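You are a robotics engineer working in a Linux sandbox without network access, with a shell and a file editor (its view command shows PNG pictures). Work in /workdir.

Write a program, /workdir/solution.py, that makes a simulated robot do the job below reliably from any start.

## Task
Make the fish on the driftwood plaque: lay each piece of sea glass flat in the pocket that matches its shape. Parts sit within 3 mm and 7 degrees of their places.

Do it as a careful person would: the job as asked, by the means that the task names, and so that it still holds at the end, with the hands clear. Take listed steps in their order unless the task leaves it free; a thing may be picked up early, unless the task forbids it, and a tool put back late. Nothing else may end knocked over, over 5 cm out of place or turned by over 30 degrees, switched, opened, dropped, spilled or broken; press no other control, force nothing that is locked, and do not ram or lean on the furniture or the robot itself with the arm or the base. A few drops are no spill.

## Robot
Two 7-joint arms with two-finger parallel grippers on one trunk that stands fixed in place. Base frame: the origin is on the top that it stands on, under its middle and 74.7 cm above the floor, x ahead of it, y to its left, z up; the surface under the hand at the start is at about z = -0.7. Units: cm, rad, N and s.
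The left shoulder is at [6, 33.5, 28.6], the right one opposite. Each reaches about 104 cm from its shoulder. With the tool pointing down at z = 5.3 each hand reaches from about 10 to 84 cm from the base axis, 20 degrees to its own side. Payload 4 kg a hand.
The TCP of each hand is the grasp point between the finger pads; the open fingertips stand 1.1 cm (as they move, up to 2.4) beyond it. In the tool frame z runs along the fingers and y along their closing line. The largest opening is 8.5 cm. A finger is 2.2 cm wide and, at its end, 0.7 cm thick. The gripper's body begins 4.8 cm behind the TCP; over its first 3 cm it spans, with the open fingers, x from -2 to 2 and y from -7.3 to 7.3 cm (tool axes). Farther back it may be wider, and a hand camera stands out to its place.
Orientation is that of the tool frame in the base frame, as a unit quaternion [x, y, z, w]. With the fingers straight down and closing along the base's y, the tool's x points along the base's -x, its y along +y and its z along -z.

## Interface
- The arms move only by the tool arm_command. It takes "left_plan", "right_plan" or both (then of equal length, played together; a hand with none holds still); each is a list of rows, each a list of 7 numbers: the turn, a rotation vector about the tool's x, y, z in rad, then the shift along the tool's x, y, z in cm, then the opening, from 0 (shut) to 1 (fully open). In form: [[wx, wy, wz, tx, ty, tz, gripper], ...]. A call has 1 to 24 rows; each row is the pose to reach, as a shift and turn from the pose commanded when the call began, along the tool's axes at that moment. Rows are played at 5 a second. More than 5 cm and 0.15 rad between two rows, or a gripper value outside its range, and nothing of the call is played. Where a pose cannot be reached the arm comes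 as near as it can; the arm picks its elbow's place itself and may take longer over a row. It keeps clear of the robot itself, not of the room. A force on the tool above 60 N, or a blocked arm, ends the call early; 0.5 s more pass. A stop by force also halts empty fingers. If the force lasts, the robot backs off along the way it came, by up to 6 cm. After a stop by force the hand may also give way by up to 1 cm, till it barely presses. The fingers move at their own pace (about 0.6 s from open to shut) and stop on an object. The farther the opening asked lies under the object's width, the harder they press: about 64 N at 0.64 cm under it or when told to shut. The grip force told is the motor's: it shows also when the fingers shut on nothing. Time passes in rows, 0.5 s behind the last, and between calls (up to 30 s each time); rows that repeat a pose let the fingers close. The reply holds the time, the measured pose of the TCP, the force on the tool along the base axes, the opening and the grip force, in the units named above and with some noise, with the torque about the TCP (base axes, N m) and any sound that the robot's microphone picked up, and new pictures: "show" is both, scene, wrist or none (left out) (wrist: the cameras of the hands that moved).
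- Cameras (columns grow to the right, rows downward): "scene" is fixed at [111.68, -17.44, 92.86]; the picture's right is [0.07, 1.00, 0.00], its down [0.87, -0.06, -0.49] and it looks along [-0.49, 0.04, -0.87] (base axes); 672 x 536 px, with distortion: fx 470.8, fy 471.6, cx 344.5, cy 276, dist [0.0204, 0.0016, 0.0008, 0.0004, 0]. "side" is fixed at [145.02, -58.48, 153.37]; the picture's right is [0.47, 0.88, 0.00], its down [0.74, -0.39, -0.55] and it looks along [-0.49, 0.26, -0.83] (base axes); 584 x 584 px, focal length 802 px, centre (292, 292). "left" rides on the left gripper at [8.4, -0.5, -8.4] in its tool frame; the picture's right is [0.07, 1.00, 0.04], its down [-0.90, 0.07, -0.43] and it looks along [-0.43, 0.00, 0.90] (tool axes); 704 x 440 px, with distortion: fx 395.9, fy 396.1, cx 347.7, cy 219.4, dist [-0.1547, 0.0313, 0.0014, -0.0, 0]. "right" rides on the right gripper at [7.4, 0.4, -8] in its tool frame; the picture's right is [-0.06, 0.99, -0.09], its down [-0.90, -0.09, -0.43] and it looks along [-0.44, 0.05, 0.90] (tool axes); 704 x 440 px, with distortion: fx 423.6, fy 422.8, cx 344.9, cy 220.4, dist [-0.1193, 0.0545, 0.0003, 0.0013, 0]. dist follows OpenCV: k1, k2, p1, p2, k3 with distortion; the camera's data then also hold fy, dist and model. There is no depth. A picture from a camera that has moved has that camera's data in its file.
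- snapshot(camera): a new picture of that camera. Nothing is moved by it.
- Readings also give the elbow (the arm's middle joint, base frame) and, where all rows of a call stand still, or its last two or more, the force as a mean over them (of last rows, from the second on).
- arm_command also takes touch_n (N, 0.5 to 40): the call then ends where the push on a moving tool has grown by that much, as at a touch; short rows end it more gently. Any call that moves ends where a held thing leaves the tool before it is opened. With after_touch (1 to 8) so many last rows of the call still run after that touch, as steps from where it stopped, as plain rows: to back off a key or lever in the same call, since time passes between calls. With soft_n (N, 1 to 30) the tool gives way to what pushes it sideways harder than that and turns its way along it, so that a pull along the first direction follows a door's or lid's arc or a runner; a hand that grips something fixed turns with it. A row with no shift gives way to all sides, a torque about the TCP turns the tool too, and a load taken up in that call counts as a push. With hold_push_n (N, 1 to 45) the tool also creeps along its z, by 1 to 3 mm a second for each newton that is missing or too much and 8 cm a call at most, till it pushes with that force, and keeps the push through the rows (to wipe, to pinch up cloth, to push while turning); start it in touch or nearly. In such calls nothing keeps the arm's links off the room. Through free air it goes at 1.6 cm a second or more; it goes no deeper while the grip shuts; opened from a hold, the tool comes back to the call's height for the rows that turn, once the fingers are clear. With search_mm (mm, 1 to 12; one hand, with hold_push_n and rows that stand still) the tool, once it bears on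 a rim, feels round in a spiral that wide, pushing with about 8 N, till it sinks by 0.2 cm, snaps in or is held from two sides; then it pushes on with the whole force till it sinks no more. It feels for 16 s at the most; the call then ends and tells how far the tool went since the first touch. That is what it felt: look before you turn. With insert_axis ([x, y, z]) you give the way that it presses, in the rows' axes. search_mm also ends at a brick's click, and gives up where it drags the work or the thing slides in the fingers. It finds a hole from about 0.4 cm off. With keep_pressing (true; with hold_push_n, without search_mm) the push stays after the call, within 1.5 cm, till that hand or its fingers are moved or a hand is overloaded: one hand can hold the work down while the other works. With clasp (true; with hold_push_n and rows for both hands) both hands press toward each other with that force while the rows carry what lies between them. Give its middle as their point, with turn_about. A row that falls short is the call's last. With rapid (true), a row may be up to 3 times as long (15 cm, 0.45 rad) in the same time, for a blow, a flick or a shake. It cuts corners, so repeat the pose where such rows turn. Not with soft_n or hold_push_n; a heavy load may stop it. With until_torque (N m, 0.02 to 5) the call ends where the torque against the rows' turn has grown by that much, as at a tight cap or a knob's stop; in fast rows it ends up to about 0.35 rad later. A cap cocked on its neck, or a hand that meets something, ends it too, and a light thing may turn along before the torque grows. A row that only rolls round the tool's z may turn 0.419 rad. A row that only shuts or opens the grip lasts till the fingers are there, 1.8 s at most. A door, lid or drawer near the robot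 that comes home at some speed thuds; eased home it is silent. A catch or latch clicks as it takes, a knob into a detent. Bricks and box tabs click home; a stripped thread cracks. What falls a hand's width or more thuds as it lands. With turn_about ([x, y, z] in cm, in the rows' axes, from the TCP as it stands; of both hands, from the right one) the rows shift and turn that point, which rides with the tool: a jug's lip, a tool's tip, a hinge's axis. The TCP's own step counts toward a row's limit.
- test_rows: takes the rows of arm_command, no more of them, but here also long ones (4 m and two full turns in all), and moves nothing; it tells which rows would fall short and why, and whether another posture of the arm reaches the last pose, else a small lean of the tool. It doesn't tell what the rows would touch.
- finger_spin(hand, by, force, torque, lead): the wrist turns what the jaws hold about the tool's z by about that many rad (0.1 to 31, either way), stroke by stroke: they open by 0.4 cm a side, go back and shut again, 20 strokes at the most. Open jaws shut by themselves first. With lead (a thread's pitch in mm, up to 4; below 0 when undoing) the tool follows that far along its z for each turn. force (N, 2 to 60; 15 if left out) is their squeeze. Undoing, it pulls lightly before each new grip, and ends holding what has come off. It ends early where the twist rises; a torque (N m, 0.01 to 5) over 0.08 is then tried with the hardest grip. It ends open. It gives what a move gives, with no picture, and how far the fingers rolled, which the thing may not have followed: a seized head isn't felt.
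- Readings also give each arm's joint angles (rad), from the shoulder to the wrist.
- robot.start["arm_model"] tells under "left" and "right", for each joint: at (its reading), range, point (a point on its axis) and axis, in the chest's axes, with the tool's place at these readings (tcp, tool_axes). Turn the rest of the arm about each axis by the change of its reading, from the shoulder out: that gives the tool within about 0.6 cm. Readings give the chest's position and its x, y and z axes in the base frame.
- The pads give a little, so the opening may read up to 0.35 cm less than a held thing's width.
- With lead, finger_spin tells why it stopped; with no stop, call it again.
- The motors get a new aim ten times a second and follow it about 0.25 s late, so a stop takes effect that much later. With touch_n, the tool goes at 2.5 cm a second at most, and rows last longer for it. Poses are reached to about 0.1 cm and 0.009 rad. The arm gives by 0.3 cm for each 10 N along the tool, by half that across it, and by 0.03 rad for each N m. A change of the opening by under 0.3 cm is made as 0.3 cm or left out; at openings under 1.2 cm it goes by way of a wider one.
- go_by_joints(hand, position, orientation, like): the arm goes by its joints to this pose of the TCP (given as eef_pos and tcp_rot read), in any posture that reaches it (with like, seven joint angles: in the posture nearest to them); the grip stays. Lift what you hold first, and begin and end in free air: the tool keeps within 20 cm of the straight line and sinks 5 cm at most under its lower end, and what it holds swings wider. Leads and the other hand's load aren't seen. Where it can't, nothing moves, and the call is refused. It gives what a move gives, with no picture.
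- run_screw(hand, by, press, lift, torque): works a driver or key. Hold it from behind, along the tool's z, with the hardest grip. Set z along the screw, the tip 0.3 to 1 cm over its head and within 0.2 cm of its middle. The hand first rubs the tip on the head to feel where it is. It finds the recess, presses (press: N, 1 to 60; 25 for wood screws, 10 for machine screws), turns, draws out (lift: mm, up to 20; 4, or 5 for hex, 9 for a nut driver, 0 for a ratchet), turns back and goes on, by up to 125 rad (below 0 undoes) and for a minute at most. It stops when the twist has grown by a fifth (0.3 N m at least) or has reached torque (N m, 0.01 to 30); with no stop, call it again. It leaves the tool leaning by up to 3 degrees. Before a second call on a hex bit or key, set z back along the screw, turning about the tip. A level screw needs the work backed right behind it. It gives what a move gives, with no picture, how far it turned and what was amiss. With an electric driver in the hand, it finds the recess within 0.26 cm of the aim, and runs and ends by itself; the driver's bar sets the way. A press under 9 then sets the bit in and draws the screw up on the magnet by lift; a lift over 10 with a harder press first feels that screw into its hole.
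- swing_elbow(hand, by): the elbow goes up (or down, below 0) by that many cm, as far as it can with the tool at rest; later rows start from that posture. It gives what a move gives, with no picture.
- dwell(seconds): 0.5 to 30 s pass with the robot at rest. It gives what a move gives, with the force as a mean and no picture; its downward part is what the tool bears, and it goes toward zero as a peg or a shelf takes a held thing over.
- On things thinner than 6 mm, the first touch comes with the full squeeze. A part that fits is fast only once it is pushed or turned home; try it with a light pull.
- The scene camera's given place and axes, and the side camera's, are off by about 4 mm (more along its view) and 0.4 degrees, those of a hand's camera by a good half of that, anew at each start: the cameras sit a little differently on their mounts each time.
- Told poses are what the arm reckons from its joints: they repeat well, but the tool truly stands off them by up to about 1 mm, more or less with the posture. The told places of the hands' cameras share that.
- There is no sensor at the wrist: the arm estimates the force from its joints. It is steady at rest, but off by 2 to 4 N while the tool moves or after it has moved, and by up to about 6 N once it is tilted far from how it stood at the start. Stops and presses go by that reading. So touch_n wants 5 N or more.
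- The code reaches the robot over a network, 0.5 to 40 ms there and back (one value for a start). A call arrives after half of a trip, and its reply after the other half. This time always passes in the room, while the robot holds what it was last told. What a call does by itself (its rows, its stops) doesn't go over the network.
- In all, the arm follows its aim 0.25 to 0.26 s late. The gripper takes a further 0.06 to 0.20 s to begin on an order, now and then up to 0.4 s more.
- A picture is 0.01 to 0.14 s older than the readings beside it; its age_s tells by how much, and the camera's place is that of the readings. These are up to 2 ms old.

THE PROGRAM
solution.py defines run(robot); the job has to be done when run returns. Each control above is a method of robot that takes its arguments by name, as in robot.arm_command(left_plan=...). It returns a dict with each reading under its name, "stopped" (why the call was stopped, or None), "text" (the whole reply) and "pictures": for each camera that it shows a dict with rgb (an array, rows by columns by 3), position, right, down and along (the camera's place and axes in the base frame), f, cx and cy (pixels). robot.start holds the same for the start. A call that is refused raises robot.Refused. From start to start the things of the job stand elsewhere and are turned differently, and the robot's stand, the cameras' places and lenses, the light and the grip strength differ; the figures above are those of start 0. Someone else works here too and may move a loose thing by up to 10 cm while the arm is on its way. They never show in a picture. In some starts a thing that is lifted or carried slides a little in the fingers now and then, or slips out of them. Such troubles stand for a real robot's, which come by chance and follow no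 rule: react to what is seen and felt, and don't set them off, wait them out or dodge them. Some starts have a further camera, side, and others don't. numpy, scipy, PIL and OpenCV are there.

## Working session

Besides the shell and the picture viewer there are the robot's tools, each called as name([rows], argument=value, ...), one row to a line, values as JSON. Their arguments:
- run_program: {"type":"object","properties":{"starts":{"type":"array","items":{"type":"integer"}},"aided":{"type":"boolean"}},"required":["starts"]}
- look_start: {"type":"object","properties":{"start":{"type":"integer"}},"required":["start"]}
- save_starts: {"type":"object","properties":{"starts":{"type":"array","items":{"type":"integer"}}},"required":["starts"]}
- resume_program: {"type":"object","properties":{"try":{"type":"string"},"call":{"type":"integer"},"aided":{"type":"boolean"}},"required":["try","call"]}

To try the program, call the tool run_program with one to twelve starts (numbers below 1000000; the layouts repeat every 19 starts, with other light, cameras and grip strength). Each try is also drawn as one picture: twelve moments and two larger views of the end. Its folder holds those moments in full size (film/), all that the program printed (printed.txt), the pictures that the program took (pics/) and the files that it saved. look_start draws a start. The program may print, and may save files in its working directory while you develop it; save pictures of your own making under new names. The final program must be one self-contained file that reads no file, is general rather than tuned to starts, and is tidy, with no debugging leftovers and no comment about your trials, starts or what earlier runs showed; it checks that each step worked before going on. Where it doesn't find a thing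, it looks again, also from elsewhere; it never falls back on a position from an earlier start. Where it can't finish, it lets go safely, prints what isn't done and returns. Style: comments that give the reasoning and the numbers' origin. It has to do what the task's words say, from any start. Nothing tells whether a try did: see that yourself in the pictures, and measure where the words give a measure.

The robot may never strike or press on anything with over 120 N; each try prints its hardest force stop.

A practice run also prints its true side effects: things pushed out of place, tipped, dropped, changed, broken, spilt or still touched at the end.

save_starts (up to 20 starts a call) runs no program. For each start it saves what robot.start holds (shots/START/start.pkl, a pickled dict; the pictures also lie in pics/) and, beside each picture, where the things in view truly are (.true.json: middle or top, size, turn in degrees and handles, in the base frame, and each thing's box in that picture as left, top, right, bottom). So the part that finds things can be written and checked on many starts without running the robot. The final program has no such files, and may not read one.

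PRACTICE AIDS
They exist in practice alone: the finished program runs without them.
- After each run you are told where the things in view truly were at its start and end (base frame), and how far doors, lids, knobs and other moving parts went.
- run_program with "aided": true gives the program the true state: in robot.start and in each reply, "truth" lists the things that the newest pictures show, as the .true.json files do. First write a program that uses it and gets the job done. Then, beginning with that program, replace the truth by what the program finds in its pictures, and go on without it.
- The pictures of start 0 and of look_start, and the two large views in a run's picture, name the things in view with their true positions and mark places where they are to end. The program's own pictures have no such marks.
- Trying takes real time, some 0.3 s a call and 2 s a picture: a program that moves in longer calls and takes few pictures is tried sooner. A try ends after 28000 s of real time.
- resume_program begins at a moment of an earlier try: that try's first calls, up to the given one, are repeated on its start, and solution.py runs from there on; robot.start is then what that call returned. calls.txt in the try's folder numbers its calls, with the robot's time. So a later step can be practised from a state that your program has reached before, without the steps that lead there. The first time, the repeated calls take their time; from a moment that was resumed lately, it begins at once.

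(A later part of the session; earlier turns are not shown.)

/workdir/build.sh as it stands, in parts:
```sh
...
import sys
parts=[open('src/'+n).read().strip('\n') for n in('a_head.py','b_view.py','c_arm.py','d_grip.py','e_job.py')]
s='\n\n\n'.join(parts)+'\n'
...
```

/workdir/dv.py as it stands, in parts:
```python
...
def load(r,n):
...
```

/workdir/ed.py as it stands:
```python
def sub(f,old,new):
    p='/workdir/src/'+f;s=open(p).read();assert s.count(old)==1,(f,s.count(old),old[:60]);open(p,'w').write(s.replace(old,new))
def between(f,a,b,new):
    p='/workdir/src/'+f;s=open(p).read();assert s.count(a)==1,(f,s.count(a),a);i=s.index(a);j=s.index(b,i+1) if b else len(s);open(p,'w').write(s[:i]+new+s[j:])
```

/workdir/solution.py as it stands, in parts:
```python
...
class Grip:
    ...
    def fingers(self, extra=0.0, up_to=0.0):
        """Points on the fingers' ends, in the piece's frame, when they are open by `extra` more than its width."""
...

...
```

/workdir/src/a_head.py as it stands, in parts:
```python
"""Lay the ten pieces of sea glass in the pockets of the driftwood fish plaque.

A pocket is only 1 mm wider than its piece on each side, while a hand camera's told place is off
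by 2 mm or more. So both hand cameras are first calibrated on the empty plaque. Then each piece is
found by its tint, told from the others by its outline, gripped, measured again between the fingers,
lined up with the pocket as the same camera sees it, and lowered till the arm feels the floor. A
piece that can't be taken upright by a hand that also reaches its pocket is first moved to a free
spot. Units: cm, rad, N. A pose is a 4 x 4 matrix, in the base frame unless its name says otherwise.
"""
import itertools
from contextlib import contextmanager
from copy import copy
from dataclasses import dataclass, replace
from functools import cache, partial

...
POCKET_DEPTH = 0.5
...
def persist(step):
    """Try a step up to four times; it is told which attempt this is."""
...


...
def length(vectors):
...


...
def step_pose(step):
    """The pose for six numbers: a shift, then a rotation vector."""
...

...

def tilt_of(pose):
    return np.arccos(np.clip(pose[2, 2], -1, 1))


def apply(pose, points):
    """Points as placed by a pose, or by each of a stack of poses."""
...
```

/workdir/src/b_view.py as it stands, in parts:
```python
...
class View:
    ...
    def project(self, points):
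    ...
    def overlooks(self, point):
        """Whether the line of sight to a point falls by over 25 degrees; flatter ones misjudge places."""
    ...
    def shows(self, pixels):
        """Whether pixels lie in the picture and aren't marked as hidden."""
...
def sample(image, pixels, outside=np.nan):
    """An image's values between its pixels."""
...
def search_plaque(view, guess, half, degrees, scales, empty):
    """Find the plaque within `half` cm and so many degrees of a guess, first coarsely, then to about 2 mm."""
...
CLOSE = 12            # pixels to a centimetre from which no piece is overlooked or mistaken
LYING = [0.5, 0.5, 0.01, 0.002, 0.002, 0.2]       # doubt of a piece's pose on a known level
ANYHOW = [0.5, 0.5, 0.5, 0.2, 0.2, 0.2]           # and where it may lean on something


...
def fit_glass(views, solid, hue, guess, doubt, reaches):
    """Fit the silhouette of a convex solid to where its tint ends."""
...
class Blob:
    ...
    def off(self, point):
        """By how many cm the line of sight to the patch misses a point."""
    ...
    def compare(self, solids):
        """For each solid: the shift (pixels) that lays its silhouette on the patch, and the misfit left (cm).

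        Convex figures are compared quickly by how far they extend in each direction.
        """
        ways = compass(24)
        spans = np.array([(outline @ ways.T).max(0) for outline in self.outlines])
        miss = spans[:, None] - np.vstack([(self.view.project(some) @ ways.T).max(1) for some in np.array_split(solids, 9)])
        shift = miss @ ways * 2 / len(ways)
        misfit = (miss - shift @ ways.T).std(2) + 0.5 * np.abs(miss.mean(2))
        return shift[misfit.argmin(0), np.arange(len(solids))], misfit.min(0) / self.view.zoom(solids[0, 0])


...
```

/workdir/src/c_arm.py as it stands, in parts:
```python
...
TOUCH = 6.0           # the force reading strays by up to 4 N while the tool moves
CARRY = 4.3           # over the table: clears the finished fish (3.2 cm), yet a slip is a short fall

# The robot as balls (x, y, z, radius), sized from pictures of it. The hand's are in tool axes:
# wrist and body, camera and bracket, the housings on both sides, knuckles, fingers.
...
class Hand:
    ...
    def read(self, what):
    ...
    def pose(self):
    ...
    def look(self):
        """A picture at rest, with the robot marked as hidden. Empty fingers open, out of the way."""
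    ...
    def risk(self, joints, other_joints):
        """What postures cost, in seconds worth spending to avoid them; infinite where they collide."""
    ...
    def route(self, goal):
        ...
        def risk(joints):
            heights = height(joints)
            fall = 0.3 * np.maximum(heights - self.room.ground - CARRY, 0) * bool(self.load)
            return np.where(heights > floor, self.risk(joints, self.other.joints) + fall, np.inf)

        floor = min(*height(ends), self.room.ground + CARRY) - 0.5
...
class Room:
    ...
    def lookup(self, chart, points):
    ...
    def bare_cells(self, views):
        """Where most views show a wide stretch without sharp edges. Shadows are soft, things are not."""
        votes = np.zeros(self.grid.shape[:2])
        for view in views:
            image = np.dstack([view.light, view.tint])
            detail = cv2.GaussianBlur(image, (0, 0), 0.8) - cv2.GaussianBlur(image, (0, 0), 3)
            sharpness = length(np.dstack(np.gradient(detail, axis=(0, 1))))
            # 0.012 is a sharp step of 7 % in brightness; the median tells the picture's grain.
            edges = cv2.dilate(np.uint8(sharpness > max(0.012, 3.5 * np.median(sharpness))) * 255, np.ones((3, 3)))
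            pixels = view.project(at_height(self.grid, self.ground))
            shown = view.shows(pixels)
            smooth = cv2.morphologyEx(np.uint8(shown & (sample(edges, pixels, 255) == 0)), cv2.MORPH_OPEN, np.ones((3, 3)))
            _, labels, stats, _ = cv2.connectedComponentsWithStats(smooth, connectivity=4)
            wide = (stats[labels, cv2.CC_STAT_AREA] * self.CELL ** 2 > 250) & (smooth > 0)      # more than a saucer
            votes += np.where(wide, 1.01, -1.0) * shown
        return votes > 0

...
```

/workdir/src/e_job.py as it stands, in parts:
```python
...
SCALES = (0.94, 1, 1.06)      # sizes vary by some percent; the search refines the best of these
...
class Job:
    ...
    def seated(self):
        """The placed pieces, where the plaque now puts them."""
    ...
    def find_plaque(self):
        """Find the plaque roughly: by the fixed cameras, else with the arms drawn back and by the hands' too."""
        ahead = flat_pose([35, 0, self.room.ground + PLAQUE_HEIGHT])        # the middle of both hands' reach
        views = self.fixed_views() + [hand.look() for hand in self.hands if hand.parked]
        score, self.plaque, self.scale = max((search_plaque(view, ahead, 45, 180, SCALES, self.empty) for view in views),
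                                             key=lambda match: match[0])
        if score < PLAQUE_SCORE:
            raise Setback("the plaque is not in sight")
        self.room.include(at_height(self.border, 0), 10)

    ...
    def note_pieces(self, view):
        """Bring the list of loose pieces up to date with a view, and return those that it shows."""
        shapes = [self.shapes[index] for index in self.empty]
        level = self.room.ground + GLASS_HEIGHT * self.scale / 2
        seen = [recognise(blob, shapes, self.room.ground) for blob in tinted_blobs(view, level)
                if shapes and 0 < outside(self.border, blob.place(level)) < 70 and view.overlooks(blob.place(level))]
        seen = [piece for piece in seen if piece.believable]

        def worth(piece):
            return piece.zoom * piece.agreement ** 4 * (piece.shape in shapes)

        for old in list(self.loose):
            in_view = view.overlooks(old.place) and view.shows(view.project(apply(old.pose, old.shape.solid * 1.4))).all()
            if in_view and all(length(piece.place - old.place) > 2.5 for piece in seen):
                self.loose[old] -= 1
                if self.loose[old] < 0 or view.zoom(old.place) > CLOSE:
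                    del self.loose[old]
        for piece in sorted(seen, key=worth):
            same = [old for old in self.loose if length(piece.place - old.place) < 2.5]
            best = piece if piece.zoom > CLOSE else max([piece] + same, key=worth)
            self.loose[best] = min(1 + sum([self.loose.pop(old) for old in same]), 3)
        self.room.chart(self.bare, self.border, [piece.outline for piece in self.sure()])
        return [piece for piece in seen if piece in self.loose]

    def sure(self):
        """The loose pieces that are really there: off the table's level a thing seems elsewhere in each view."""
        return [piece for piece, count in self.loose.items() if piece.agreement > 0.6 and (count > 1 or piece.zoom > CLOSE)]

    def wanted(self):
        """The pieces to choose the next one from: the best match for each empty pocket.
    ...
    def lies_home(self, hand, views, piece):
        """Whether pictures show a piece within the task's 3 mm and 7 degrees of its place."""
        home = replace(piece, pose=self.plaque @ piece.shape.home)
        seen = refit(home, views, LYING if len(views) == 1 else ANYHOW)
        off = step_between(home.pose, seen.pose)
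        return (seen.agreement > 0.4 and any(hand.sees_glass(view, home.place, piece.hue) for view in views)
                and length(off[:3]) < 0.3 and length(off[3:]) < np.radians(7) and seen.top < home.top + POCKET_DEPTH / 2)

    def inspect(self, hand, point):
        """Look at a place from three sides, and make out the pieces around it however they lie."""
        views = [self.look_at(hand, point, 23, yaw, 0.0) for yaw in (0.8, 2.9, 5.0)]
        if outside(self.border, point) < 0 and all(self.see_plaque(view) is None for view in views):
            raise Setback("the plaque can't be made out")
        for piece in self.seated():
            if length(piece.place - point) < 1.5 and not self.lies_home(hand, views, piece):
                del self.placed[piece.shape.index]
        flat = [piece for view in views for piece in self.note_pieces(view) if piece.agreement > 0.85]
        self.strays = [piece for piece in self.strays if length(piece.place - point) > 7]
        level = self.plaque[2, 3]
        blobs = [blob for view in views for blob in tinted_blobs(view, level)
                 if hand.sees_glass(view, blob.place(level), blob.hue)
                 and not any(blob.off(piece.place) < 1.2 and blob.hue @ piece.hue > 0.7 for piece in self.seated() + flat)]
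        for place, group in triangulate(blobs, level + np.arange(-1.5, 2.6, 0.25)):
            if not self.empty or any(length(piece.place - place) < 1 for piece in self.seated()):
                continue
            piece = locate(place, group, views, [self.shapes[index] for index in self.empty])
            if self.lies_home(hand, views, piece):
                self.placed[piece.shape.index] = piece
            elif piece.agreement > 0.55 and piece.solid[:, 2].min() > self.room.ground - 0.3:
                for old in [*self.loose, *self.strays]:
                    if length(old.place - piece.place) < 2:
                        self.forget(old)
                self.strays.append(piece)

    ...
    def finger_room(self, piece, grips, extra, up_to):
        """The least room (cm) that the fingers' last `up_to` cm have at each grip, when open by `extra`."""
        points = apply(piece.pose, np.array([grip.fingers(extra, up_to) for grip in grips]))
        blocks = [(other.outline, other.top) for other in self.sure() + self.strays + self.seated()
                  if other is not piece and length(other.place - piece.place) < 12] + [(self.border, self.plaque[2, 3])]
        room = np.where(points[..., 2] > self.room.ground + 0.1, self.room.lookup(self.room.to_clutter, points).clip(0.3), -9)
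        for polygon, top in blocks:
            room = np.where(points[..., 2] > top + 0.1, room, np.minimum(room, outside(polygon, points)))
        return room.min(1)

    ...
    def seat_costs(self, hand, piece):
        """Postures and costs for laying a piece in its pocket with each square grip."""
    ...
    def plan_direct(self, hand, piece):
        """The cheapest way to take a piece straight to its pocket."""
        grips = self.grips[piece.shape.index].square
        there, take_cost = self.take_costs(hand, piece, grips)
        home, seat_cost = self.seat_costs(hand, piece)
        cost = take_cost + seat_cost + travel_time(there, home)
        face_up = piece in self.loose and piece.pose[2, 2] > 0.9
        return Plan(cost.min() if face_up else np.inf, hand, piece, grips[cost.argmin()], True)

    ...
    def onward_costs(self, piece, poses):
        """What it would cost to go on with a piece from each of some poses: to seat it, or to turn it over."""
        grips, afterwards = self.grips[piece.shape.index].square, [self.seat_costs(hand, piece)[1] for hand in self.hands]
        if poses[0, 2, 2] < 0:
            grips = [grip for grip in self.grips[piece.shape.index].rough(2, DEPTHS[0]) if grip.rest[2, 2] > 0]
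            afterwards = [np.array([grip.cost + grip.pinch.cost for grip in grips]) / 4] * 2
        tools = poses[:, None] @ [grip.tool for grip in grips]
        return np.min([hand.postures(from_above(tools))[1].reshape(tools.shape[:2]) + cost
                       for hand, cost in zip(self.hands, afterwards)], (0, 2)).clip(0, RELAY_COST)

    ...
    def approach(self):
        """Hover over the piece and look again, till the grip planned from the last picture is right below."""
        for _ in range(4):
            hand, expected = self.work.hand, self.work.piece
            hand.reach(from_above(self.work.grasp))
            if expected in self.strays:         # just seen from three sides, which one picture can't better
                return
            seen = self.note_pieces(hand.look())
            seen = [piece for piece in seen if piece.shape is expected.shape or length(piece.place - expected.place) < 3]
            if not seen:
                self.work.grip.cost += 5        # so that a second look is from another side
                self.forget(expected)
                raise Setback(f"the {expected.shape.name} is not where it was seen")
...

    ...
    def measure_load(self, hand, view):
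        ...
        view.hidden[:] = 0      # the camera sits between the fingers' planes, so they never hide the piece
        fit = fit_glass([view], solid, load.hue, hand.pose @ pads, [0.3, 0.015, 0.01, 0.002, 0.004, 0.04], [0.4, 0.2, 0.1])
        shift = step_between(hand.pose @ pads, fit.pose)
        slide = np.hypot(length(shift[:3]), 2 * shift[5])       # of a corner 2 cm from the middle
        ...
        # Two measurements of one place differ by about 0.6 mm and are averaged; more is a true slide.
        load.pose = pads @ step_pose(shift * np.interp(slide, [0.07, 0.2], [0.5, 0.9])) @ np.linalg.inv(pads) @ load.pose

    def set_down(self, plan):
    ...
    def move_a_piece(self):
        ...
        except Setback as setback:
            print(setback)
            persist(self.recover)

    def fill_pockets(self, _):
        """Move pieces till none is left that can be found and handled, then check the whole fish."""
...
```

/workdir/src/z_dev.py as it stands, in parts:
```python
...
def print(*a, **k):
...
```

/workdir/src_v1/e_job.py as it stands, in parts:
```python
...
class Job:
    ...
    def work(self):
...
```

```bash
cd /workdir && python3 - <<'E'
from ed import *
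between('a_head.py','"""Lay the ten pieces','import itertools','''"""Lay the ten pieces of sea glass in the pockets of the driftwood fish plaque.

A pocket is only 1 mm wider than its piece on each side, while a hand camera's told place is off
by 2 mm or more. So both hand cameras are first calibrated on the empty plaque. Then each piece is
found by its tint, told from the others by its outline, gripped, measured again between the fingers,
lined up with the pocket as the same camera sees it, and lowered till the arm feels the floor. A light
press and a picture show that it is home, and the whole fish is looked over at the end.

A piece that can't be taken upright by a hand that also reaches its pocket is first moved to a free
spot, and so is one that has slid in the fingers. One that has fallen is looked for and taken again.

Units: cm, rad, N. A pose is a 4 x 4 matrix, in the base frame unless its name says otherwise.
"""
''')
sub('b_view.py','''        miss = spans[:, None] - np.vstack([(self.view.project(some) @ ways.T).max(1) for some in np.array_split(solids, 9)])
''','''        batches = np.array_split(solids, 9)     # to spare memory
        miss = spans[:, None] - np.vstack([(self.view.project(batch) @ ways.T).max(1) for batch in batches])
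''')
sub('c_arm.py','''            smooth = cv2.morphologyEx(np.uint8(shown & (sample(edges, pixels, 255) == 0)), cv2.MORPH_OPEN, np.ones((3, 3)))
''','''            smooth = np.uint8(shown & (sample(edges, pixels, 255) == 0))
            smooth = cv2.morphologyEx(smooth, cv2.MORPH_OPEN, np.ones((3, 3)))
''')
sub('e_job.py','''        score, self.plaque, self.scale = max((search_plaque(view, ahead, 45, 180, SCALES, self.empty) for view in views),
                                             key=lambda match: match[0])
''','''        matches = [search_plaque(view, ahead, 45, 180, SCALES, self.empty) for view in views]
        score, self.plaque, self.scale = max(matches, key=lambda match: match[0])
''')
sub('e_job.py','''            in_view = view.overlooks(old.place) and view.shows(view.project(apply(old.pose, old.shape.solid * 1.4))).all()
''','''            with_margin = apply(old.pose, old.shape.solid * 1.4)
            in_view = view.overlooks(old.place) and view.shows(view.project(with_margin)).all()
''')
sub('e_job.py','''        return [piece for piece, count in self.loose.items() if piece.agreement > 0.6 and (count > 1 or piece.zoom > CLOSE)]
''','''        return [piece for piece, count in self.loose.items()
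                if piece.agreement > 0.6 and (count > 1 or piece.zoom > CLOSE)]
''')
sub('e_job.py','''                and length(off[:3]) < 0.3 and length(off[3:]) < np.radians(7) and seen.top < home.top + POCKET_DEPTH / 2)
''','''                and length(off[:3]) < 0.3 and length(off[3:]) < np.radians(7)
                and seen.top < home.top + POCKET_DEPTH / 2)
''')
sub('e_job.py','''        flat = [piece for view in views for piece in self.note_pieces(view) if piece.agreement > 0.85]
''','''        known = self.seated() + [piece for view in views for piece in self.note_pieces(view) if piece.agreement > 0.85]
''')
sub('e_job.py','''for piece in self.seated() + flat)]''','''for piece in known)]''')
sub('e_job.py','''        room = np.where(points[..., 2] > self.room.ground + 0.1, self.room.lookup(self.room.to_clutter, points).clip(0.3), -9)
''','''        room = self.room.lookup(self.room.to_clutter, points).clip(0.3)     # the chart is too coarse to rule a grip out
        room[points[..., 2] < self.room.ground + 0.1] = -9
''')
sub('e_job.py','''        grips, afterwards = self.grips[piece.shape.index].square, [self.seat_costs(hand, piece)[1] for hand in self.hands]
''','''        grips = self.grips[piece.shape.index].square
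        afterwards = [self.seat_costs(hand, piece)[1] for hand in self.hands]
''')
sub('e_job.py','''            seen = self.note_pieces(hand.look())
            seen = [piece for piece in seen if piece.shape is expected.shape or length(piece.place - expected.place) < 3]
            if not seen:
                self.work.grip.cost += 5        # so that a second look is from another side
''','''            seen = [piece for piece in self.note_pieces(hand.look())
                    if piece.shape is expected.shape or length(piece.place - expected.place) < 3]
            if not seen:
''')
sub('e_job.py','''            print(setback)
            persist(self.recover)
''','''            print(setback)
            self.work.grip.cost += 5        # so that the hand next comes, and looks, from another side
            persist(self.recover)
''')
sub('e_job.py','''        fit = fit_glass([view], solid, load.hue, hand.pose @ pads, [0.3, 0.015, 0.01, 0.002, 0.004, 0.04], [0.4, 0.2, 0.1])
''','''        fit = fit_glass([view], solid, load.hue, hand.pose @ pads, HELD, [0.4, 0.2, 0.1])
''')
sub('b_view.py','''ANYHOW = [0.5, 0.5, 0.5, 0.2, 0.2, 0.2]           # and where it may lean on something
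''','''ANYHOW = [0.5, 0.5, 0.5, 0.2, 0.2, 0.2]           # where it may lean on something
HELD = [0.3, 0.015, 0.01, 0.002, 0.004, 0.04]     # between the pads, which leave it free along x only
''')
sub('e_job.py','''        load.pose = pads @ step_pose(shift * np.interp(slide, [0.07, 0.2], [0.5, 0.9])) @ np.linalg.inv(pads) @ load.pose
''','''        shift *= np.interp(slide, [0.07, 0.2], [0.5, 0.9])
        load.pose = pads @ step_pose(shift) @ np.linalg.inv(pads) @ load.pose
''')
E
./build.sh final; awk 'length > 120 {print FILENAME": "FNR": "length}' src/[a-e]_*.py
python3 - <<'E'
import ast,re,collections
s=open('/workdir/solution.py').read();t=ast.parse(s)
cnt=collections.Counter(re.findall(r'\w+',s))
for n in ast.walk(t):
    if isinstance(n,(ast.FunctionDef,ast.ClassDef)) and cnt[n.name]<2:print('unused def',n.name)
    if isinstance(n,ast.alias) and cnt[(n.asname or n.name).split('.')[0]]<2:print('unused import',n.name)
    if isinstance(n,ast.FunctionDef):
        st={x.id for x in ast.walk(n) if isinstance(x,ast.Name) and isinstance(x.ctx,ast.Store)}|{a.arg for a in n.args.args}
        ld={x.id for x in ast.walk(n) if isinstance(x,ast.Name) and isinstance(x.ctx,ast.Load)}
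        if st-ld-{'_','self'}:print(n.name,st-ld-{'_','self'})
ld={x.id for x in ast.walk(t) if isinstance(x,ast.Name) and isinstance(x.ctx,ast.Load)}
for n in t.body:
    if isinstance(n,ast.Assign):
        for x in ast.walk(n):
            if isinstance(x,ast.Name) and isinstance(x.ctx,ast.Store) and x.id not in ld:print('unused const',x.id)
at={x.attr for x in ast.walk(t) if isinstance(x,ast.Attribute) and isinstance(x.ctx,ast.Store)}-{x.attr for x in ast.walk(t) if isinstance(x,ast.Attribute) and isinstance(x.ctx,ast.Load)}
print(at)
E
grep -n -i -E "start [0-9]|trial|earlier|run[s ]|debug|timed|traced|measured" solution.py | cut -c1-170; timeout 560 python3 tr4.py
```

```text
unused def tilt_of
unused def run
set()
5:found by its tint, told from the others by its outline, gripped, measured again between the fingers,
32:# Rims of the pockets, anticlockwise, from the middle of the top of a plaque 32 cm long; traced from
33:# hand-camera pictures. Plaque and glass come in one common scale, which is measured on the spot.
300:    """Points of a square plan; the first index runs along y, the second along x."""
663:JOINT_SPEED = 0.33    # rad/s of the fastest joint in go_by_joints, timed
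699:    """How far the fingertips stand beyond the TCP. They swing on an arc, measured by touching a table."""
815:        """Run a control that should bring the tool to `aim`. If it ends early, the arm aims at where it got."""
1032:        self.ground = -0.7          # as the robot's description gives it, till it has been measured
1 -11 25 [('n2 z0', 0.8), ('n2 z7', 5.4), ('n2 z0', 0.7)]
0 -4 -34 [('n2 z0', 4.5), ('n3 z6', 2.7), ('n4 z0', 4.3)]
1 -6 30 [('n2 z0', 3.7), ('n2 z15', 3.1), ('n3 z0', 4.1)]
0 -4 -28 [('n2 z0', 4.3), ('n2 z7', 1.8), ('n3 z0', 3.7)]
0 -10 -24 [('n3 z0', 3.9), ('n3 z12', 3.0), ('n2 z0', 3.8)]
0 -9 -30 [('n3 z0', 4.0), ('n2 z13', 5.9), ('n2 z0', 2.4)]
0 -3 -19 [('n2 z0', 0.7), ('n2 z7', 2.5), ('n2 z0', 1.0)]
0 -10 -1 [('n2 z0', 0.8), ('n3 z26', 3.7), ('n3 z0', 1.9)]
1 -3 27 [('n3 z0', 1.2), ('n2 z9', 1.9), ('n2 z0', 0.9)]
1 -8 46 [('n5 z0', 6.0), ('n3 z12', 9.4), ('n2 z0', 9.5)]
1 -6 -11 [('n4 z0', 4.3), ('n2 z18', 3.4), ('n3 z0', 1.1)]
1 0 47 [('n4 z0', 7.7), ('n4 z14', 8.5), ('n3 z0', 6.8)]
1 -11 -1 [('n4 z0', 8.0), ('n3 z20', 7.2), ('n4 z0', 8.3)]
1 -3 25 [('n2 z0', 4.0), ('n3 z20', 3.4), ('n2 z0', 0.8)]
1 -8 22 [('n2 z0', 0.3), ('n4 z23', 3.0), ('n2 z0', 0.3)]
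0 -11 -33 [('n3 z0', 4.8), ('n3 z20', 4.0), ('n2 z0', 2.2)]
0 -4 -24 [('n2 z0', 1.5), ('n3 z7', 2.3), ('n2 z0', 1.1)]
1 -9 24 [('n4 z0', 3.8), ('n2 z11', 2.5), ('n2 z0', 0.7)]
1 -11 -7 [('n3 z0', 9.4), ('n3 z43', 6.1), ('n3 z0', 6.1)]
0 -10 -41 [('n2 z0', 3.7), ('n2 z17', 2.7), ('n3 z0', 4.7)]
0 -2 37 [('n2 z0', 0.9), ('n3 z31', 0.5), ('n2 z0', 0.9)]
1 -10 43 [('n2 z0', 4.0), ('n3 z15', 2.4), ('n3 z0', 3.8)]
1 -11 31 [('n3 z0', 3.1), ('n3 z32', 3.9), ('n2 z0', 3.3)]
0 266.74654817581177
```

```bash
cd /workdir && python3 - <<'E'
from ed import *
sub('a_head.py','''def tilt_of(pose):
    return np.arccos(np.clip(pose[2, 2], -1, 1))


''','')
sub('c_arm.py','''            return np.where(heights > floor, self.risk(joints, self.other.joints) + fall, np.inf)
''','''            return np.where((floor < heights) & (heights < HIGHEST), self.risk(joints, self.other.joints) + fall, np.inf)
''')
sub('c_arm.py','''            return np.where((floor < heights) & (heights < HIGHEST), self.risk(joints, self.other.joints) + fall, np.inf)
''','''            allowed = (floor < heights) & (heights < HIGHEST)
            return np.where(allowed, self.risk(joints, self.other.joints) + fall, np.inf)
''')
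sub('c_arm.py','''yet a slip is a short fall
''','''yet a slip is a short fall
HIGHEST = 85          # above this the arm is nearly straight, and go_by_joints may end in another posture
''')
E
./build.sh final; timeout 560 python3 tr4.py | grep -E "FAIL|^[0-9]+ [0-9]+\.[0-9]+$"
```

```text
0 273.41340136528015
```

run_program(starts=[200,201,202,203,204,205,206,207,208,209,210,211], aided=false)

```text
start 200: the program ran to its end; ended at 513 s after 263 calls; force stops 0; side effects: none; picture: runs/016_start200/film.png
truly, at the start (base frame, cm): sea glass piece middle [14.9, 14.5, 0.5], turned 81.0 degrees; sea glass piece middle [42.1, 20.9, 0.5], turned -131.0 degrees; sea glass piece middle [33.6, -37.2, 0.5], turned -168.0 degrees; sea glass piece middle [39.4, -44.3, 0.5], turned -29.0 degrees; sea glass piece middle [24.2, -44.5, 0.5], turned -21.0 degrees; sea glass piece middle [4.3, 17.0, 0.5], turned -99.0 degrees; sea glass piece middle [50.8, -6.9, 0.5], turned 18.0 degrees; sea glass piece middle [23.8, -33.0, 0.5], turned -116.0 degrees; sea glass piece middle [18.9, -5.8, 0.5], turned -29.0 degrees; sea glass piece middle [32.1, 20.4, 0.5], turned 88.0 degrees; pottery shard middle [45.8, -38.8, 0.2], turned 104.0 degrees; mug middle [63.2, -54.0, 5.0], turned -156.0 degrees; driftwood plaque middle [32.7, -3.2, 0.8], turned -90.0 degrees
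truly, at the end (base frame, cm): sea glass piece middle [32.8, 7.4, 1.9], turned -90.0 degrees; sea glass piece middle [32.7, 3.1, 1.9], turned -90.0 degrees; sea glass piece middle [32.8, 0.0, 1.9], turned -90.0 degrees; sea glass piece middle [32.7, -3.3, 1.9], turned -90.0 degrees; sea glass piece middle [32.8, -7.5, 1.9], turned -89.0 degrees; sea glass piece middle [35.3, -12.6, 1.9], turned -89.0 degrees; sea glass piece middle [30.3, -12.5, 1.9], turned -90.0 degrees; sea glass piece middle [38.1, -1.8, 1.9], turned -90.0 degrees; sea glass piece middle [27.4, -0.3, 1.9], turned -90.0 degrees; sea glass piece middle [38.0, 8.0, 1.9], turned -90.0 degrees
the front slice slipped out of the fingers
the rear slice has shifted in the fingers
The fish is complete.

start 201: the program ran to its end; ended at 551 s after 289 calls; force stops 0; side effects: none; picture: runs/016_start201/film.png
truly, at the start (base frame, cm): sea glass piece middle [31.8, 16.3, 0.0], turned 48.0 degrees; sea glass piece middle [29.7, -28.1, 0.0], turned 93.0 degrees; sea glass piece middle [53.2, 4.4, 0.0], turned -7.0 degrees; sea glass piece middle [53.6, -3.6, 0.0], turned 10.0 degrees; sea glass piece middle [50.5, -29.9, 0.0], turned 87.0 degrees; sea glass piece middle [15.1, -11.7, 0.0], turned 121.0 degrees; sea glass piece middle [26.5, -48.8, 0.0], turned 64.0 degrees; sea glass piece middle [15.5, -19.2, 0.0], turned 113.0 degrees; sea glass piece middle [38.3, 30.1, 0.0], turned -66.0 degrees; pottery shard middle [46.3, 23.7, -0.3], turned -71.0 degrees; driftwood plaque middle [34.3, -5.6, 0.3], turned -106.0 degrees; pottery shard middle [33.6, -43.7, -0.3], turned -107.0 degrees; mug middle [60.5, -54.7, 3.7], turned -122.0 degrees; plant saucer middle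 [68.4, 29.3, 0.7], turned -155.0 degrees
truly, at the end (base frame, cm): sea glass piece middle [37.4, 5.2, 1.6], turned -105.0 degrees; sea glass piece middle [36.3, 0.8, 1.6], turned -106.0 degrees; sea glass piece middle [35.3, -2.4, 1.6], turned -106.0 degrees; sea glass piece middle [34.4, -5.8, 1.6], turned -105.0 degrees; sea glass piece middle [33.2, -9.9, 1.6], turned -105.0 degrees; sea glass piece middle [34.3, -16.1, 1.6], turned -105.0 degrees; sea glass piece middle [29.1, -14.3, 1.6], turned -106.0 degrees; sea glass piece middle [40.2, -5.8, 1.6], turned -105.0 degrees; sea glass piece middle [29.8, -1.1, 1.6], turned -106.0 degrees; sea glass piece middle [42.9, 4.3, 1.6], turned -106.0 degrees
the bubble slipped out of the fingers
the bubble has shifted in the fingers
The fish is complete.

start 202: the program ran to its end; ended at 470 s after 232 calls; force stops 0; side effects: none; picture: runs/016_start202/film.png
truly, at the start (base frame, cm): sea glass piece middle [28.7, 17.2, 0.7], turned 102.0 degrees; sea glass piece middle [18.0, -49.0, 0.7], turned -97.0 degrees; sea glass piece middle [22.1, 11.3, 0.7], turned 118.0 degrees; sea glass piece middle [50.3, -12.2, 0.7], turned 34.0 degrees; sea glass piece middle [20.4, 22.9, 0.7], turned 134.0 degrees; sea glass piece middle [37.8, 14.9, 0.7], turned -121.0 degrees; sea glass piece middle [18.3, -24.1, 0.7], turned -162.0 degrees; sea glass piece middle [9.8, 21.0, 0.7], turned 166.0 degrees; sea glass piece middle [47.8, -23.7, 0.7], turned 33.0 degrees; sea glass piece middle [32.2, -31.5, 0.7], turned 151.0 degrees; mug middle [64.9, -44.3, 4.9], turned -69.0 degrees; pottery shard middle [48.6, -46.3, 0.3], turned 19.0 degrees; driftwood plaque middle [30.9, -8.7,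 1.0], turned -83.0 degrees; pottery shard middle [34.1, 27.1, 0.4], turned -64.0 degrees; plant saucer middle [54.7, 36.3, 1.5], turned -61.0 degrees
truly, at the end (base frame, cm): sea glass piece middle [29.7, 1.9, 2.1], turned -83.0 degrees; sea glass piece middle [30.2, -2.5, 2.1], turned -83.0 degrees; sea glass piece middle [30.5, -5.7, 2.1], turned -83.0 degrees; sea glass piece middle [31.0, -9.0, 2.1], turned -83.0 degrees; sea glass piece middle [31.6, -13.0, 2.1], turned -84.0 degrees; sea glass piece middle [34.6, -17.9, 2.1], turned -83.0 degrees; sea glass piece middle [29.6, -18.4, 2.1], turned -83.0 degrees; sea glass piece middle [36.1, -6.6, 2.1], turned -83.0 degrees; sea glass piece middle [25.2, -6.5, 2.1], turned -84.0 degrees; sea glass piece middle [34.9, 3.1, 2.1], turned -82.0 degrees
The fish is complete.

start 203: the program ran to its end; ended at 473 s after 235 calls; force stops 0; side effects: none; picture: runs/016_start203/film.png
truly, at the start (base frame, cm): sea glass piece middle [33.9, 56.1, 0.6], turned -146.0 degrees; sea glass piece middle [47.7, -25.6, 0.6], turned -83.0 degrees; sea glass piece middle [58.2, 18.8, 0.6], turned 93.0 degrees; sea glass piece middle [31.0, -25.9, 0.6], turned -57.0 degrees; sea glass piece middle [39.7, 28.0, 0.6], turned 158.0 degrees; sea glass piece middle [13.0, 23.0, 0.6], turned -142.0 degrees; sea glass piece middle [19.9, -17.3, 0.6], turned -144.0 degrees; sea glass piece middle [12.7, -21.3, 0.6], turned 128.0 degrees; sea glass piece middle [49.1, 28.8, 0.6], turned 131.0 degrees; sea glass piece middle [18.0, -1.2, 0.6], turned 23.0 degrees; driftwood plaque middle [35.2, 8.1, 0.9], turned -103.0 degrees; pottery shard middle [35.7, -31.6, 0.2], turned -110.0 degrees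; pottery shard middle [58.3, 40.2, 0.2], turned 128.0 degrees
truly, at the end (base frame, cm): sea glass piece middle [37.8, 18.7, 2.1], turned -103.0 degrees; sea glass piece middle [36.8, 14.4, 2.1], turned -104.0 degrees; sea glass piece middle [35.9, 11.1, 2.1], turned -103.0 degrees; sea glass piece middle [35.1, 7.9, 2.1], turned -103.0 degrees; sea glass piece middle [34.3, 3.8, 2.1], turned -103.0 degrees; sea glass piece middle [35.6, -2.1, 2.1], turned -103.0 degrees; sea glass piece middle [30.4, -0.7, 2.1], turned -103.0 degrees; sea glass piece middle [40.9, 8.2, 2.1], turned -103.0 degrees; sea glass piece middle [30.5, 12.3, 2.1], turned -104.0 degrees; sea glass piece middle [43.2, 18.1, 2.1], turned -104.0 degrees
the back fin has shifted in the fingers
The fish is complete.

start 204: the program ran to its end; ended at 515 s after 270 calls; force stops 0; side effects: none; picture: runs/016_start204/film.png
truly, at the start (base frame, cm): sea glass piece middle [38.0, 18.0, 0.5], turned 137.0 degrees; sea glass piece middle [9.5, -11.0, 0.5], turned -109.0 degrees; sea glass piece middle [52.3, 17.6, 0.5], turned -128.0 degrees; sea glass piece middle [52.3, -6.2, 0.5], turned 125.0 degrees; sea glass piece middle [38.3, 25.8, 0.5], turned -33.0 degrees; sea glass piece middle [41.9, -46.0, 0.5], turned -59.0 degrees; sea glass piece middle [4.0, -15.1, 0.5], turned -173.0 degrees; sea glass piece middle [22.4, -28.4, 0.5], turned 62.0 degrees; sea glass piece middle [3.2, -23.2, 0.5], turned -151.0 degrees; sea glass piece middle [7.3, 9.3, 0.5], turned -87.0 degrees; driftwood plaque middle [35.4, -5.6, 0.8], turned -103.0 degrees; pottery shard middle [45.2, 26.0, 0.1], turned -68.0 degrees; pottery shard middle [42.2, -38.2, 0.1], turned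 89.0 degrees
truly, at the end (base frame, cm): sea glass piece middle [38.3, 5.5, 2.0], turned -104.0 degrees; sea glass piece middle [37.0, 1.0, 2.0], turned -103.0 degrees; sea glass piece middle [36.2, -2.4, 2.0], turned -104.0 degrees; sea glass piece middle [35.4, -5.7, 2.0], turned -104.0 degrees; sea glass piece middle [34.4, -10.1, 2.0], turned -104.0 degrees; sea glass piece middle [35.8, -16.2, 2.0], turned -103.0 degrees; sea glass piece middle [30.5, -14.7, 2.0], turned -103.0 degrees; sea glass piece middle [41.4, -5.5, 2.0], turned -104.0 degrees; sea glass piece middle [30.5, -1.2, 2.0], turned -104.0 degrees; sea glass piece middle [43.8, 4.9, 2.0], turned -103.0 degrees
the rear slice slipped out of the fingers
the fingers didn't close on the rear slice as planned
The fish is complete.

start 205: the program ran to its end; ended at 724 s after 351 calls; force stops 0; side effects: none; picture: runs/016_start205/film.png
truly, at the start (base frame, cm): sea glass piece middle [47.7, 34.8, -0.2], turned 48.0 degrees; sea glass piece middle [22.6, -14.2, -0.2], turned -67.0 degrees; sea glass piece middle [13.8, 1.6, -0.2], turned 4.0 degrees; sea glass piece middle [51.1, 11.6, -0.2], turned -78.0 degrees; sea glass piece middle [24.6, 26.5, -0.2], turned 112.0 degrees; sea glass piece middle [42.2, 1.6, -0.2], turned 164.0 degrees; sea glass piece middle [14.7, -10.7, -0.2], turned -89.0 degrees; sea glass piece middle [31.4, -27.9, -0.2], turned 76.0 degrees; sea glass piece middle [3.9, -22.7, -0.2], turned 176.0 degrees; sea glass piece middle [-2.5, 25.1, -0.2], turned -31.0 degrees; plant saucer middle [44.2, 56.5, 0.5], turned -84.0 degrees; pottery shard middle [50.3, -25.0, -0.5], turned -117.0 degrees; pottery shard middle [22.6, 43.2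, -0.5], turned 122.0 degrees; driftwood plaque middle [26.4, 5.9, 0.1], turned -77.0 degrees; mug middle [64.4, -31.1, 4.0], turned -145.0 degrees
truly, at the end (base frame, cm): sea glass piece middle [23.9, 16.7, 1.3], turned -78.0 degrees; sea glass piece middle [25.0, 12.3, 1.3], turned -77.0 degrees; sea glass piece middle [25.7, 9.1, 1.3], turned -76.0 degrees; sea glass piece middle [26.5, 5.8, 1.3], turned -77.0 degrees; sea glass piece middle [27.5, 1.6, 1.3], turned -77.0 degrees; sea glass piece middle [31.3, -3.1, 1.3], turned -77.0 degrees; sea glass piece middle [26.0, -4.2, 1.3], turned -76.0 degrees; sea glass piece middle [31.5, 8.6, 1.3], turned -76.0 degrees; sea glass piece middle [20.2, 7.6, 1.3], turned -77.0 degrees; sea glass piece middle [29.1, 18.6, 1.3], turned -76.0 degrees
the lower tail fin has shifted in the fingers
the upper tail fin doesn't sink into its pocket
the upper tail fin slipped out of the fingers
The fish is complete.

start 206: the program ran to its end; ended at 394 s after 207 calls; force stops 0; side effects: none; picture: runs/016_start206/film.png
truly, at the start (base frame, cm): sea glass piece middle [50.9, -18.8, 0.2], turned 66.0 degrees; sea glass piece middle [35.3, 23.5, 0.2], turned 161.0 degrees; sea glass piece middle [54.5, -4.6, 0.2], turned 74.0 degrees; sea glass piece middle [37.5, -28.0, 0.2], turned 56.0 degrees; sea glass piece middle [28.1, 18.6, 0.2], turned -151.0 degrees; sea glass piece middle [60.3, -27.1, 0.2], turned -93.0 degrees; sea glass piece middle [63.5, 2.4, 0.2], turned -109.0 degrees; sea glass piece middle [16.8, -13.7, 0.2], turned -17.0 degrees; sea glass piece middle [50.9, 1.5, 0.2], turned -65.0 degrees; sea glass piece middle [30.8, -48.4, 0.2], turned 132.0 degrees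; driftwood plaque middle [35.0, -8.3, 0.5], turned -97.0 degrees; pottery shard middle [52.0, 27.7, -0.1], turned -112.0 degrees; pottery shard middle [45.3, -42.2, -0.1], turned 14.0 degrees; plant saucer middle [74.0, 25.5, 0.9], turned -132.0 degrees
truly, at the end (base frame, cm): sea glass piece middle [36.4, 2.0, 1.6], turned -97.0 degrees; sea glass piece middle [35.9, -2.1, 1.6], turned -97.0 degrees; sea glass piece middle [35.4, -5.4, 1.6], turned -97.0 degrees; sea glass piece middle [35.0, -8.5, 1.6], turned -97.0 degrees; sea glass piece middle [34.7, -12.7, 1.6], turned -97.0 degrees; sea glass piece middle [36.5, -17.9, 1.6], turned -97.0 degrees; sea glass piece middle [31.5, -17.1, 1.6], turned -97.0 degrees; sea glass piece middle [40.5, -7.6, 1.6], turned -97.0 degrees; sea glass piece middle [30.2, -4.9, 1.6], turned -97.0 degrees; sea glass piece middle [41.7, 2.0, 1.6], turned -97.0 degrees
The fish is complete.

start 207: the program ran to its end; ended at 430 s after 216 calls; force stops 0; side effects: none; picture: runs/016_start207/film.png
truly, at the start (base frame, cm): sea glass piece middle [19.0, 4.6, 0.0], turned -115.0 degrees; sea glass piece middle [38.5, -41.1, 0.0], turned -39.0 degrees; sea glass piece middle [17.8, 34.3, 0.0], turned -120.0 degrees; sea glass piece middle [54.8, 2.0, 0.0], turned 167.0 degrees; sea glass piece middle [18.9, -5.3, 0.0], turned 144.0 degrees; sea glass piece middle [50.3, 14.0, 0.0], turned 69.0 degrees; sea glass piece middle [23.9, 25.2, 0.0], turned 96.0 degrees; sea glass piece middle [54.6, -13.9, 0.0], turned 123.0 degrees; sea glass piece middle [49.3, 0.2, 0.0], turned 166.0 degrees; sea glass piece middle [48.5, -24.8, 0.0], turned 173.0 degrees; driftwood plaque middle [33.8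, -0.6, 0.3], turned -82.0 degrees; pottery shard middle [41.9, 34.1, -0.4], turned -31.0 degrees; plant saucer middle [57.4, 45.0, 0.6], turned -164.0 degrees
truly, at the end (base frame, cm): sea glass piece middle [32.4, 10.8, 1.5], turned -82.0 degrees; sea glass piece middle [33.0, 6.2, 1.5], turned -82.0 degrees; sea glass piece middle [33.4, 2.7, 1.5], turned -82.0 degrees; sea glass piece middle [33.9, -0.9, 1.5], turned -82.0 degrees; sea glass piece middle [34.5, -5.2, 1.5], turned -82.0 degrees; sea glass piece middle [38.1, -10.5, 1.5], turned -82.0 degrees; sea glass piece middle [32.5, -11.1, 1.5], turned -82.0 degrees; sea glass piece middle [39.4, 1.7, 1.5], turned -82.0 degrees; sea glass piece middle [27.6, 1.6, 1.5], turned -83.0 degrees; sea glass piece middle [37.8, 12.2, 1.5], turned -82.0 degrees
The fish is complete.

start 208: the program ran to its end; ended at 553 s after 287 calls; force stops 0; side effects: none; picture: runs/016_start208/film.png
truly, at the start (base frame, cm): sea glass piece middle [16.3, 25.1, -0.3], turned 114.0 degrees; sea glass piece middle [8.7, 12.5, -0.3], turned 50.0 degrees; sea glass piece middle [15.8, -31.8, -0.3], turned -178.0 degrees; sea glass piece middle [26.1, 26.4, -0.3], turned 81.0 degrees; sea glass piece middle [50.8, -4.9, -0.3], turned -169.0 degrees; sea glass piece middle [29.9, -37.9, -0.3], turned 161.0 degrees; sea glass piece middle [31.5, 15.4, -0.3], turned 84.0 degrees; sea glass piece middle [53.5, 9.2, -0.3], turned 153.0 degrees; sea glass piece middle [27.2, -27.2, -0.3], turned 152.0 degrees; sea glass piece middle [61.5, -15.6, -0.3], turned 72.0 degrees; pottery shard middle [45.2, -40.7, -0.6], turned -54.0 degrees; mug middle [69.3, -39.4, 3.8], turned -91.0 degrees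; driftwood plaque middle [31.3, -5.1, 0.0], turned -82.0 degrees; pottery shard middle [36.5, 33.3, -0.6], turned -52.0 degrees; plant saucer middle [51.8, 39.5, 0.4], turned -64.0 degrees
truly, at the end (base frame, cm): sea glass piece middle [30.0, 5.4, 1.1], turned -83.0 degrees; sea glass piece middle [30.4, 1.1, 1.1], turned -81.0 degrees; sea glass piece middle [30.9, -2.0, 1.1], turned -82.0 degrees; sea glass piece middle [31.4, -5.2, 1.1], turned -82.0 degrees; sea glass piece middle [32.0, -9.3, 1.1], turned -82.0 degrees; sea glass piece middle [35.1, -14.1, 1.1], turned -82.0 degrees; sea glass piece middle [30.0, -14.7, 1.1], turned -82.0 degrees; sea glass piece middle [36.4, -3.0, 1.1], turned -82.0 degrees; sea glass piece middle [25.6, -3.0, 1.1], turned -83.0 degrees; sea glass piece middle [35.0, 6.8, 1.1], turned -82.0 degrees
the back fin has shifted in the fingers
the rear slice has shifted in the fingers
the bubble has shifted in the fingers
the belly fin slipped out of the fingers
the middle slice slipped out of the fingers
The fish is complete.

start 209: the program ran to its end; ended at 420 s after 218 calls; force stops 0; side effects: none; picture: runs/016_start209/film.png
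truly, at the start (base frame, cm): sea glass piece middle [59.2, 6.2, 0.1], turned 65.0 degrees; sea glass piece middle [31.3, -19.1, 0.1], turned 139.0 degrees; sea glass piece middle [67.8, 9.2, 0.1], turned 54.0 degrees; sea glass piece middle [31.5, -4.9, 0.1], turned -27.0 degrees; sea glass piece middle [47.5, -28.1, 0.1], turned -131.0 degrees; sea glass piece middle [17.1, -3.9, 0.1], turned 16.0 degrees; sea glass piece middle [99.6, -12.1, 0.1], turned -51.0 degrees; sea glass piece middle [64.3, -29.4, 0.1], turned -10.0 degrees; sea glass piece middle [72.9, -41.3, 0.1], turned 121.0 degrees; sea glass piece middle [16.0, -19.6, 0.1], turned 145.0 degrees; pottery shard middle [20.7, 8.6, -0.3], turned 19.0 degrees; driftwood plaque middle [53.3, -7.2, 0.4], turned -14.0 degrees; plant saucer middle [25.2, 31.6, 0.7], turned -2.0 degrees
truly, at the end (base frame, cm): sea glass piece middle [41.8, -4.3, 1.7], turned -13.0 degrees; sea glass piece middle [46.5, -5.5, 1.7], turned -14.0 degrees; sea glass piece middle [50.0, -6.4, 1.7], turned -13.0 degrees; sea glass piece middle [53.5, -7.2, 1.7], turned -13.0 degrees; sea glass piece middle [57.9, -8.2, 1.7], turned -13.0 degrees; sea glass piece middle [64.2, -6.9, 1.7], turned -14.0 degrees; sea glass piece middle [62.7, -12.3, 1.7], turned -13.0 degrees; sea glass piece middle [53.3, -1.1, 1.7], turned -16.0 degrees; sea glass piece middle [48.7, -12.2, 1.7], turned -14.0 degrees; sea glass piece middle [42.6, 1.4, 1.7], turned -14.0 degrees
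The fish is complete.

start 210: the program ran to its end; ended at 468 s after 246 calls; force stops 0; side effects: none; picture: runs/016_start210/film.png
truly, at the start (base frame, cm): sea glass piece middle [27.2, -23.8, 0.3], turned 54.0 degrees; sea glass piece middle [13.5, 2.7, 0.3], turned 85.0 degrees; sea glass piece middle [46.4, 20.4, 0.3], turned 177.0 degrees; sea glass piece middle [55.4, -2.5, 0.3], turned -26.0 degrees; sea glass piece middle [14.9, 26.3, 0.3], turned -148.0 degrees; sea glass piece middle [30.3, -10.0, 0.3], turned 150.0 degrees; sea glass piece middle [8.9, 13.0, 0.3], turned 102.0 degrees; sea glass piece middle [14.3, 55.9, 0.3], turned 43.0 degrees; sea glass piece middle [53.2, 16.0, 0.3], turned 54.0 degrees; sea glass piece middle [45.4, 35.3, 0.3], turned -140.0 degrees; pottery shard middle [35.7, 44.5, 0.0], turned -46.0 degrees; driftwood plaque middle [33.2, 11.1, 0.6], turned -80.0 degrees; plant saucer middle [53.3, 52.5, 0.9], turned -71.0 degrees; pottery shard middle [49.3, -25.2, 0.0], turned -93.0 degrees
truly, at the end (base frame, cm): sea glass piece middle [31.4, 21.9, 1.8], turned -80.0 degrees; sea glass piece middle [32.2, 17.6, 1.8], turned -80.0 degrees; sea glass piece middle [32.7, 14.3, 1.8], turned -80.0 degrees; sea glass piece middle [33.2, 10.9, 1.8], turned -80.0 degrees; sea glass piece middle [34.1, 6.8, 1.8], turned -80.0 degrees; sea glass piece middle [37.5, 1.9, 1.8], turned -80.0 degrees; sea glass piece middle [32.3, 1.1, 1.8], turned -80.0 degrees; sea glass piece middle [38.3, 13.5, 1.8], turned -81.0 degrees; sea glass piece middle [27.2, 13.1, 1.8], turned -81.0 degrees; sea glass piece middle [36.6, 23.4, 1.8], turned -81.0 degrees
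the back fin is not where it was seen
The fish is complete.

start 211: the program ran to its end; ended at 484 s after 244 calls; force stops 0; side effects: none; picture: runs/016_start211/film.png
truly, at the start (base frame, cm): sea glass piece middle [43.7, -29.6, 0.0], turned -97.0 degrees; sea glass piece middle [50.5, -11.8, 0.0], turned -21.0 degrees; sea glass piece middle [14.9, 2.8, 0.0], turned 179.0 degrees; sea glass piece middle [24.8, -36.6, 0.0], turned 146.0 degrees; sea glass piece middle [57.7, 10.5, 0.0], turned -77.0 degrees; sea glass piece middle [14.2, -18.9, 0.0], turned 56.0 degrees; sea glass piece middle [30.0, 33.1, 0.0], turned 124.0 degrees; sea glass piece middle [24.9, 22.2, 0.0], turned 17.0 degrees; sea glass piece middle [13.3, 24.6, 0.0], turned -150.0 degrees; sea glass piece middle [46.4, 2.4, 0.0], turned -79.0 degrees; plant saucer middle [63.7, 34.5, 0.6], turned -137.0 degrees; pottery shard middle [38.5, 31.1, -0.4], turned -13.0 degrees; driftwood plaque middle [32.2, -4.1, 0.3], turned -88.0 degrees; pottery shard middle [40.6, -40.4, -0.4], turned -106.0 degrees
truly, at the end (base frame, cm): sea glass piece middle [31.9, 7.7, 1.6], turned -88.0 degrees; sea glass piece middle [32.2, 3.0, 1.6], turned -88.0 degrees; sea glass piece middle [32.1, -0.6, 1.6], turned -88.0 degrees; sea glass piece middle [32.4, -4.3, 1.6], turned -88.0 degrees; sea glass piece middle [32.5, -8.8, 1.6], turned -88.0 degrees; sea glass piece middle [35.5, -14.6, 1.6], turned -88.0 degrees; sea glass piece middle [29.9, -14.5, 1.6], turned -88.0 degrees; sea glass piece middle [38.2, -2.4, 1.6], turned -89.0 degrees; sea glass piece middle [26.3, -1.1, 1.6], turned -89.0 degrees; sea glass piece middle [37.8, 8.5, 1.6], turned -89.0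 degrees
the front slice slipped out of the fingers
The fish is complete.
```

```bash
cd /workdir && ls runs/016_start205 runs/016_start205/film; head -5 runs/016_start205/calls.txt | cut -c1-250; cat runs/016_start205/printed.txt; ls runs/016_start205/pics | wc -l; cat runs/016_start205/film/*.json 2>/dev/null | head -30
```

```text
runs/016_start205:
calls.txt
film
film.png
pics
printed.txt
solution.py

runs/016_start205/film:
00_0s.png
01_26s.png
02_65s.png
03_91s.png
04_119s.png
05_169s.png
06_217s.png
07_314s.png
08_392s.png
09_488s.png
10_683s.png
11_724s.png
1 0.1 s snapshot
2 0.1 s snapshot
3 4.5 s go_by_joints
4 6.5 s go_by_joints
5 7.4 s arm_command
the lower tail fin has shifted in the fingers
the upper tail fin doesn't sink into its pocket
the upper tail fin slipped out of the fingers
The fish is complete.
170
```

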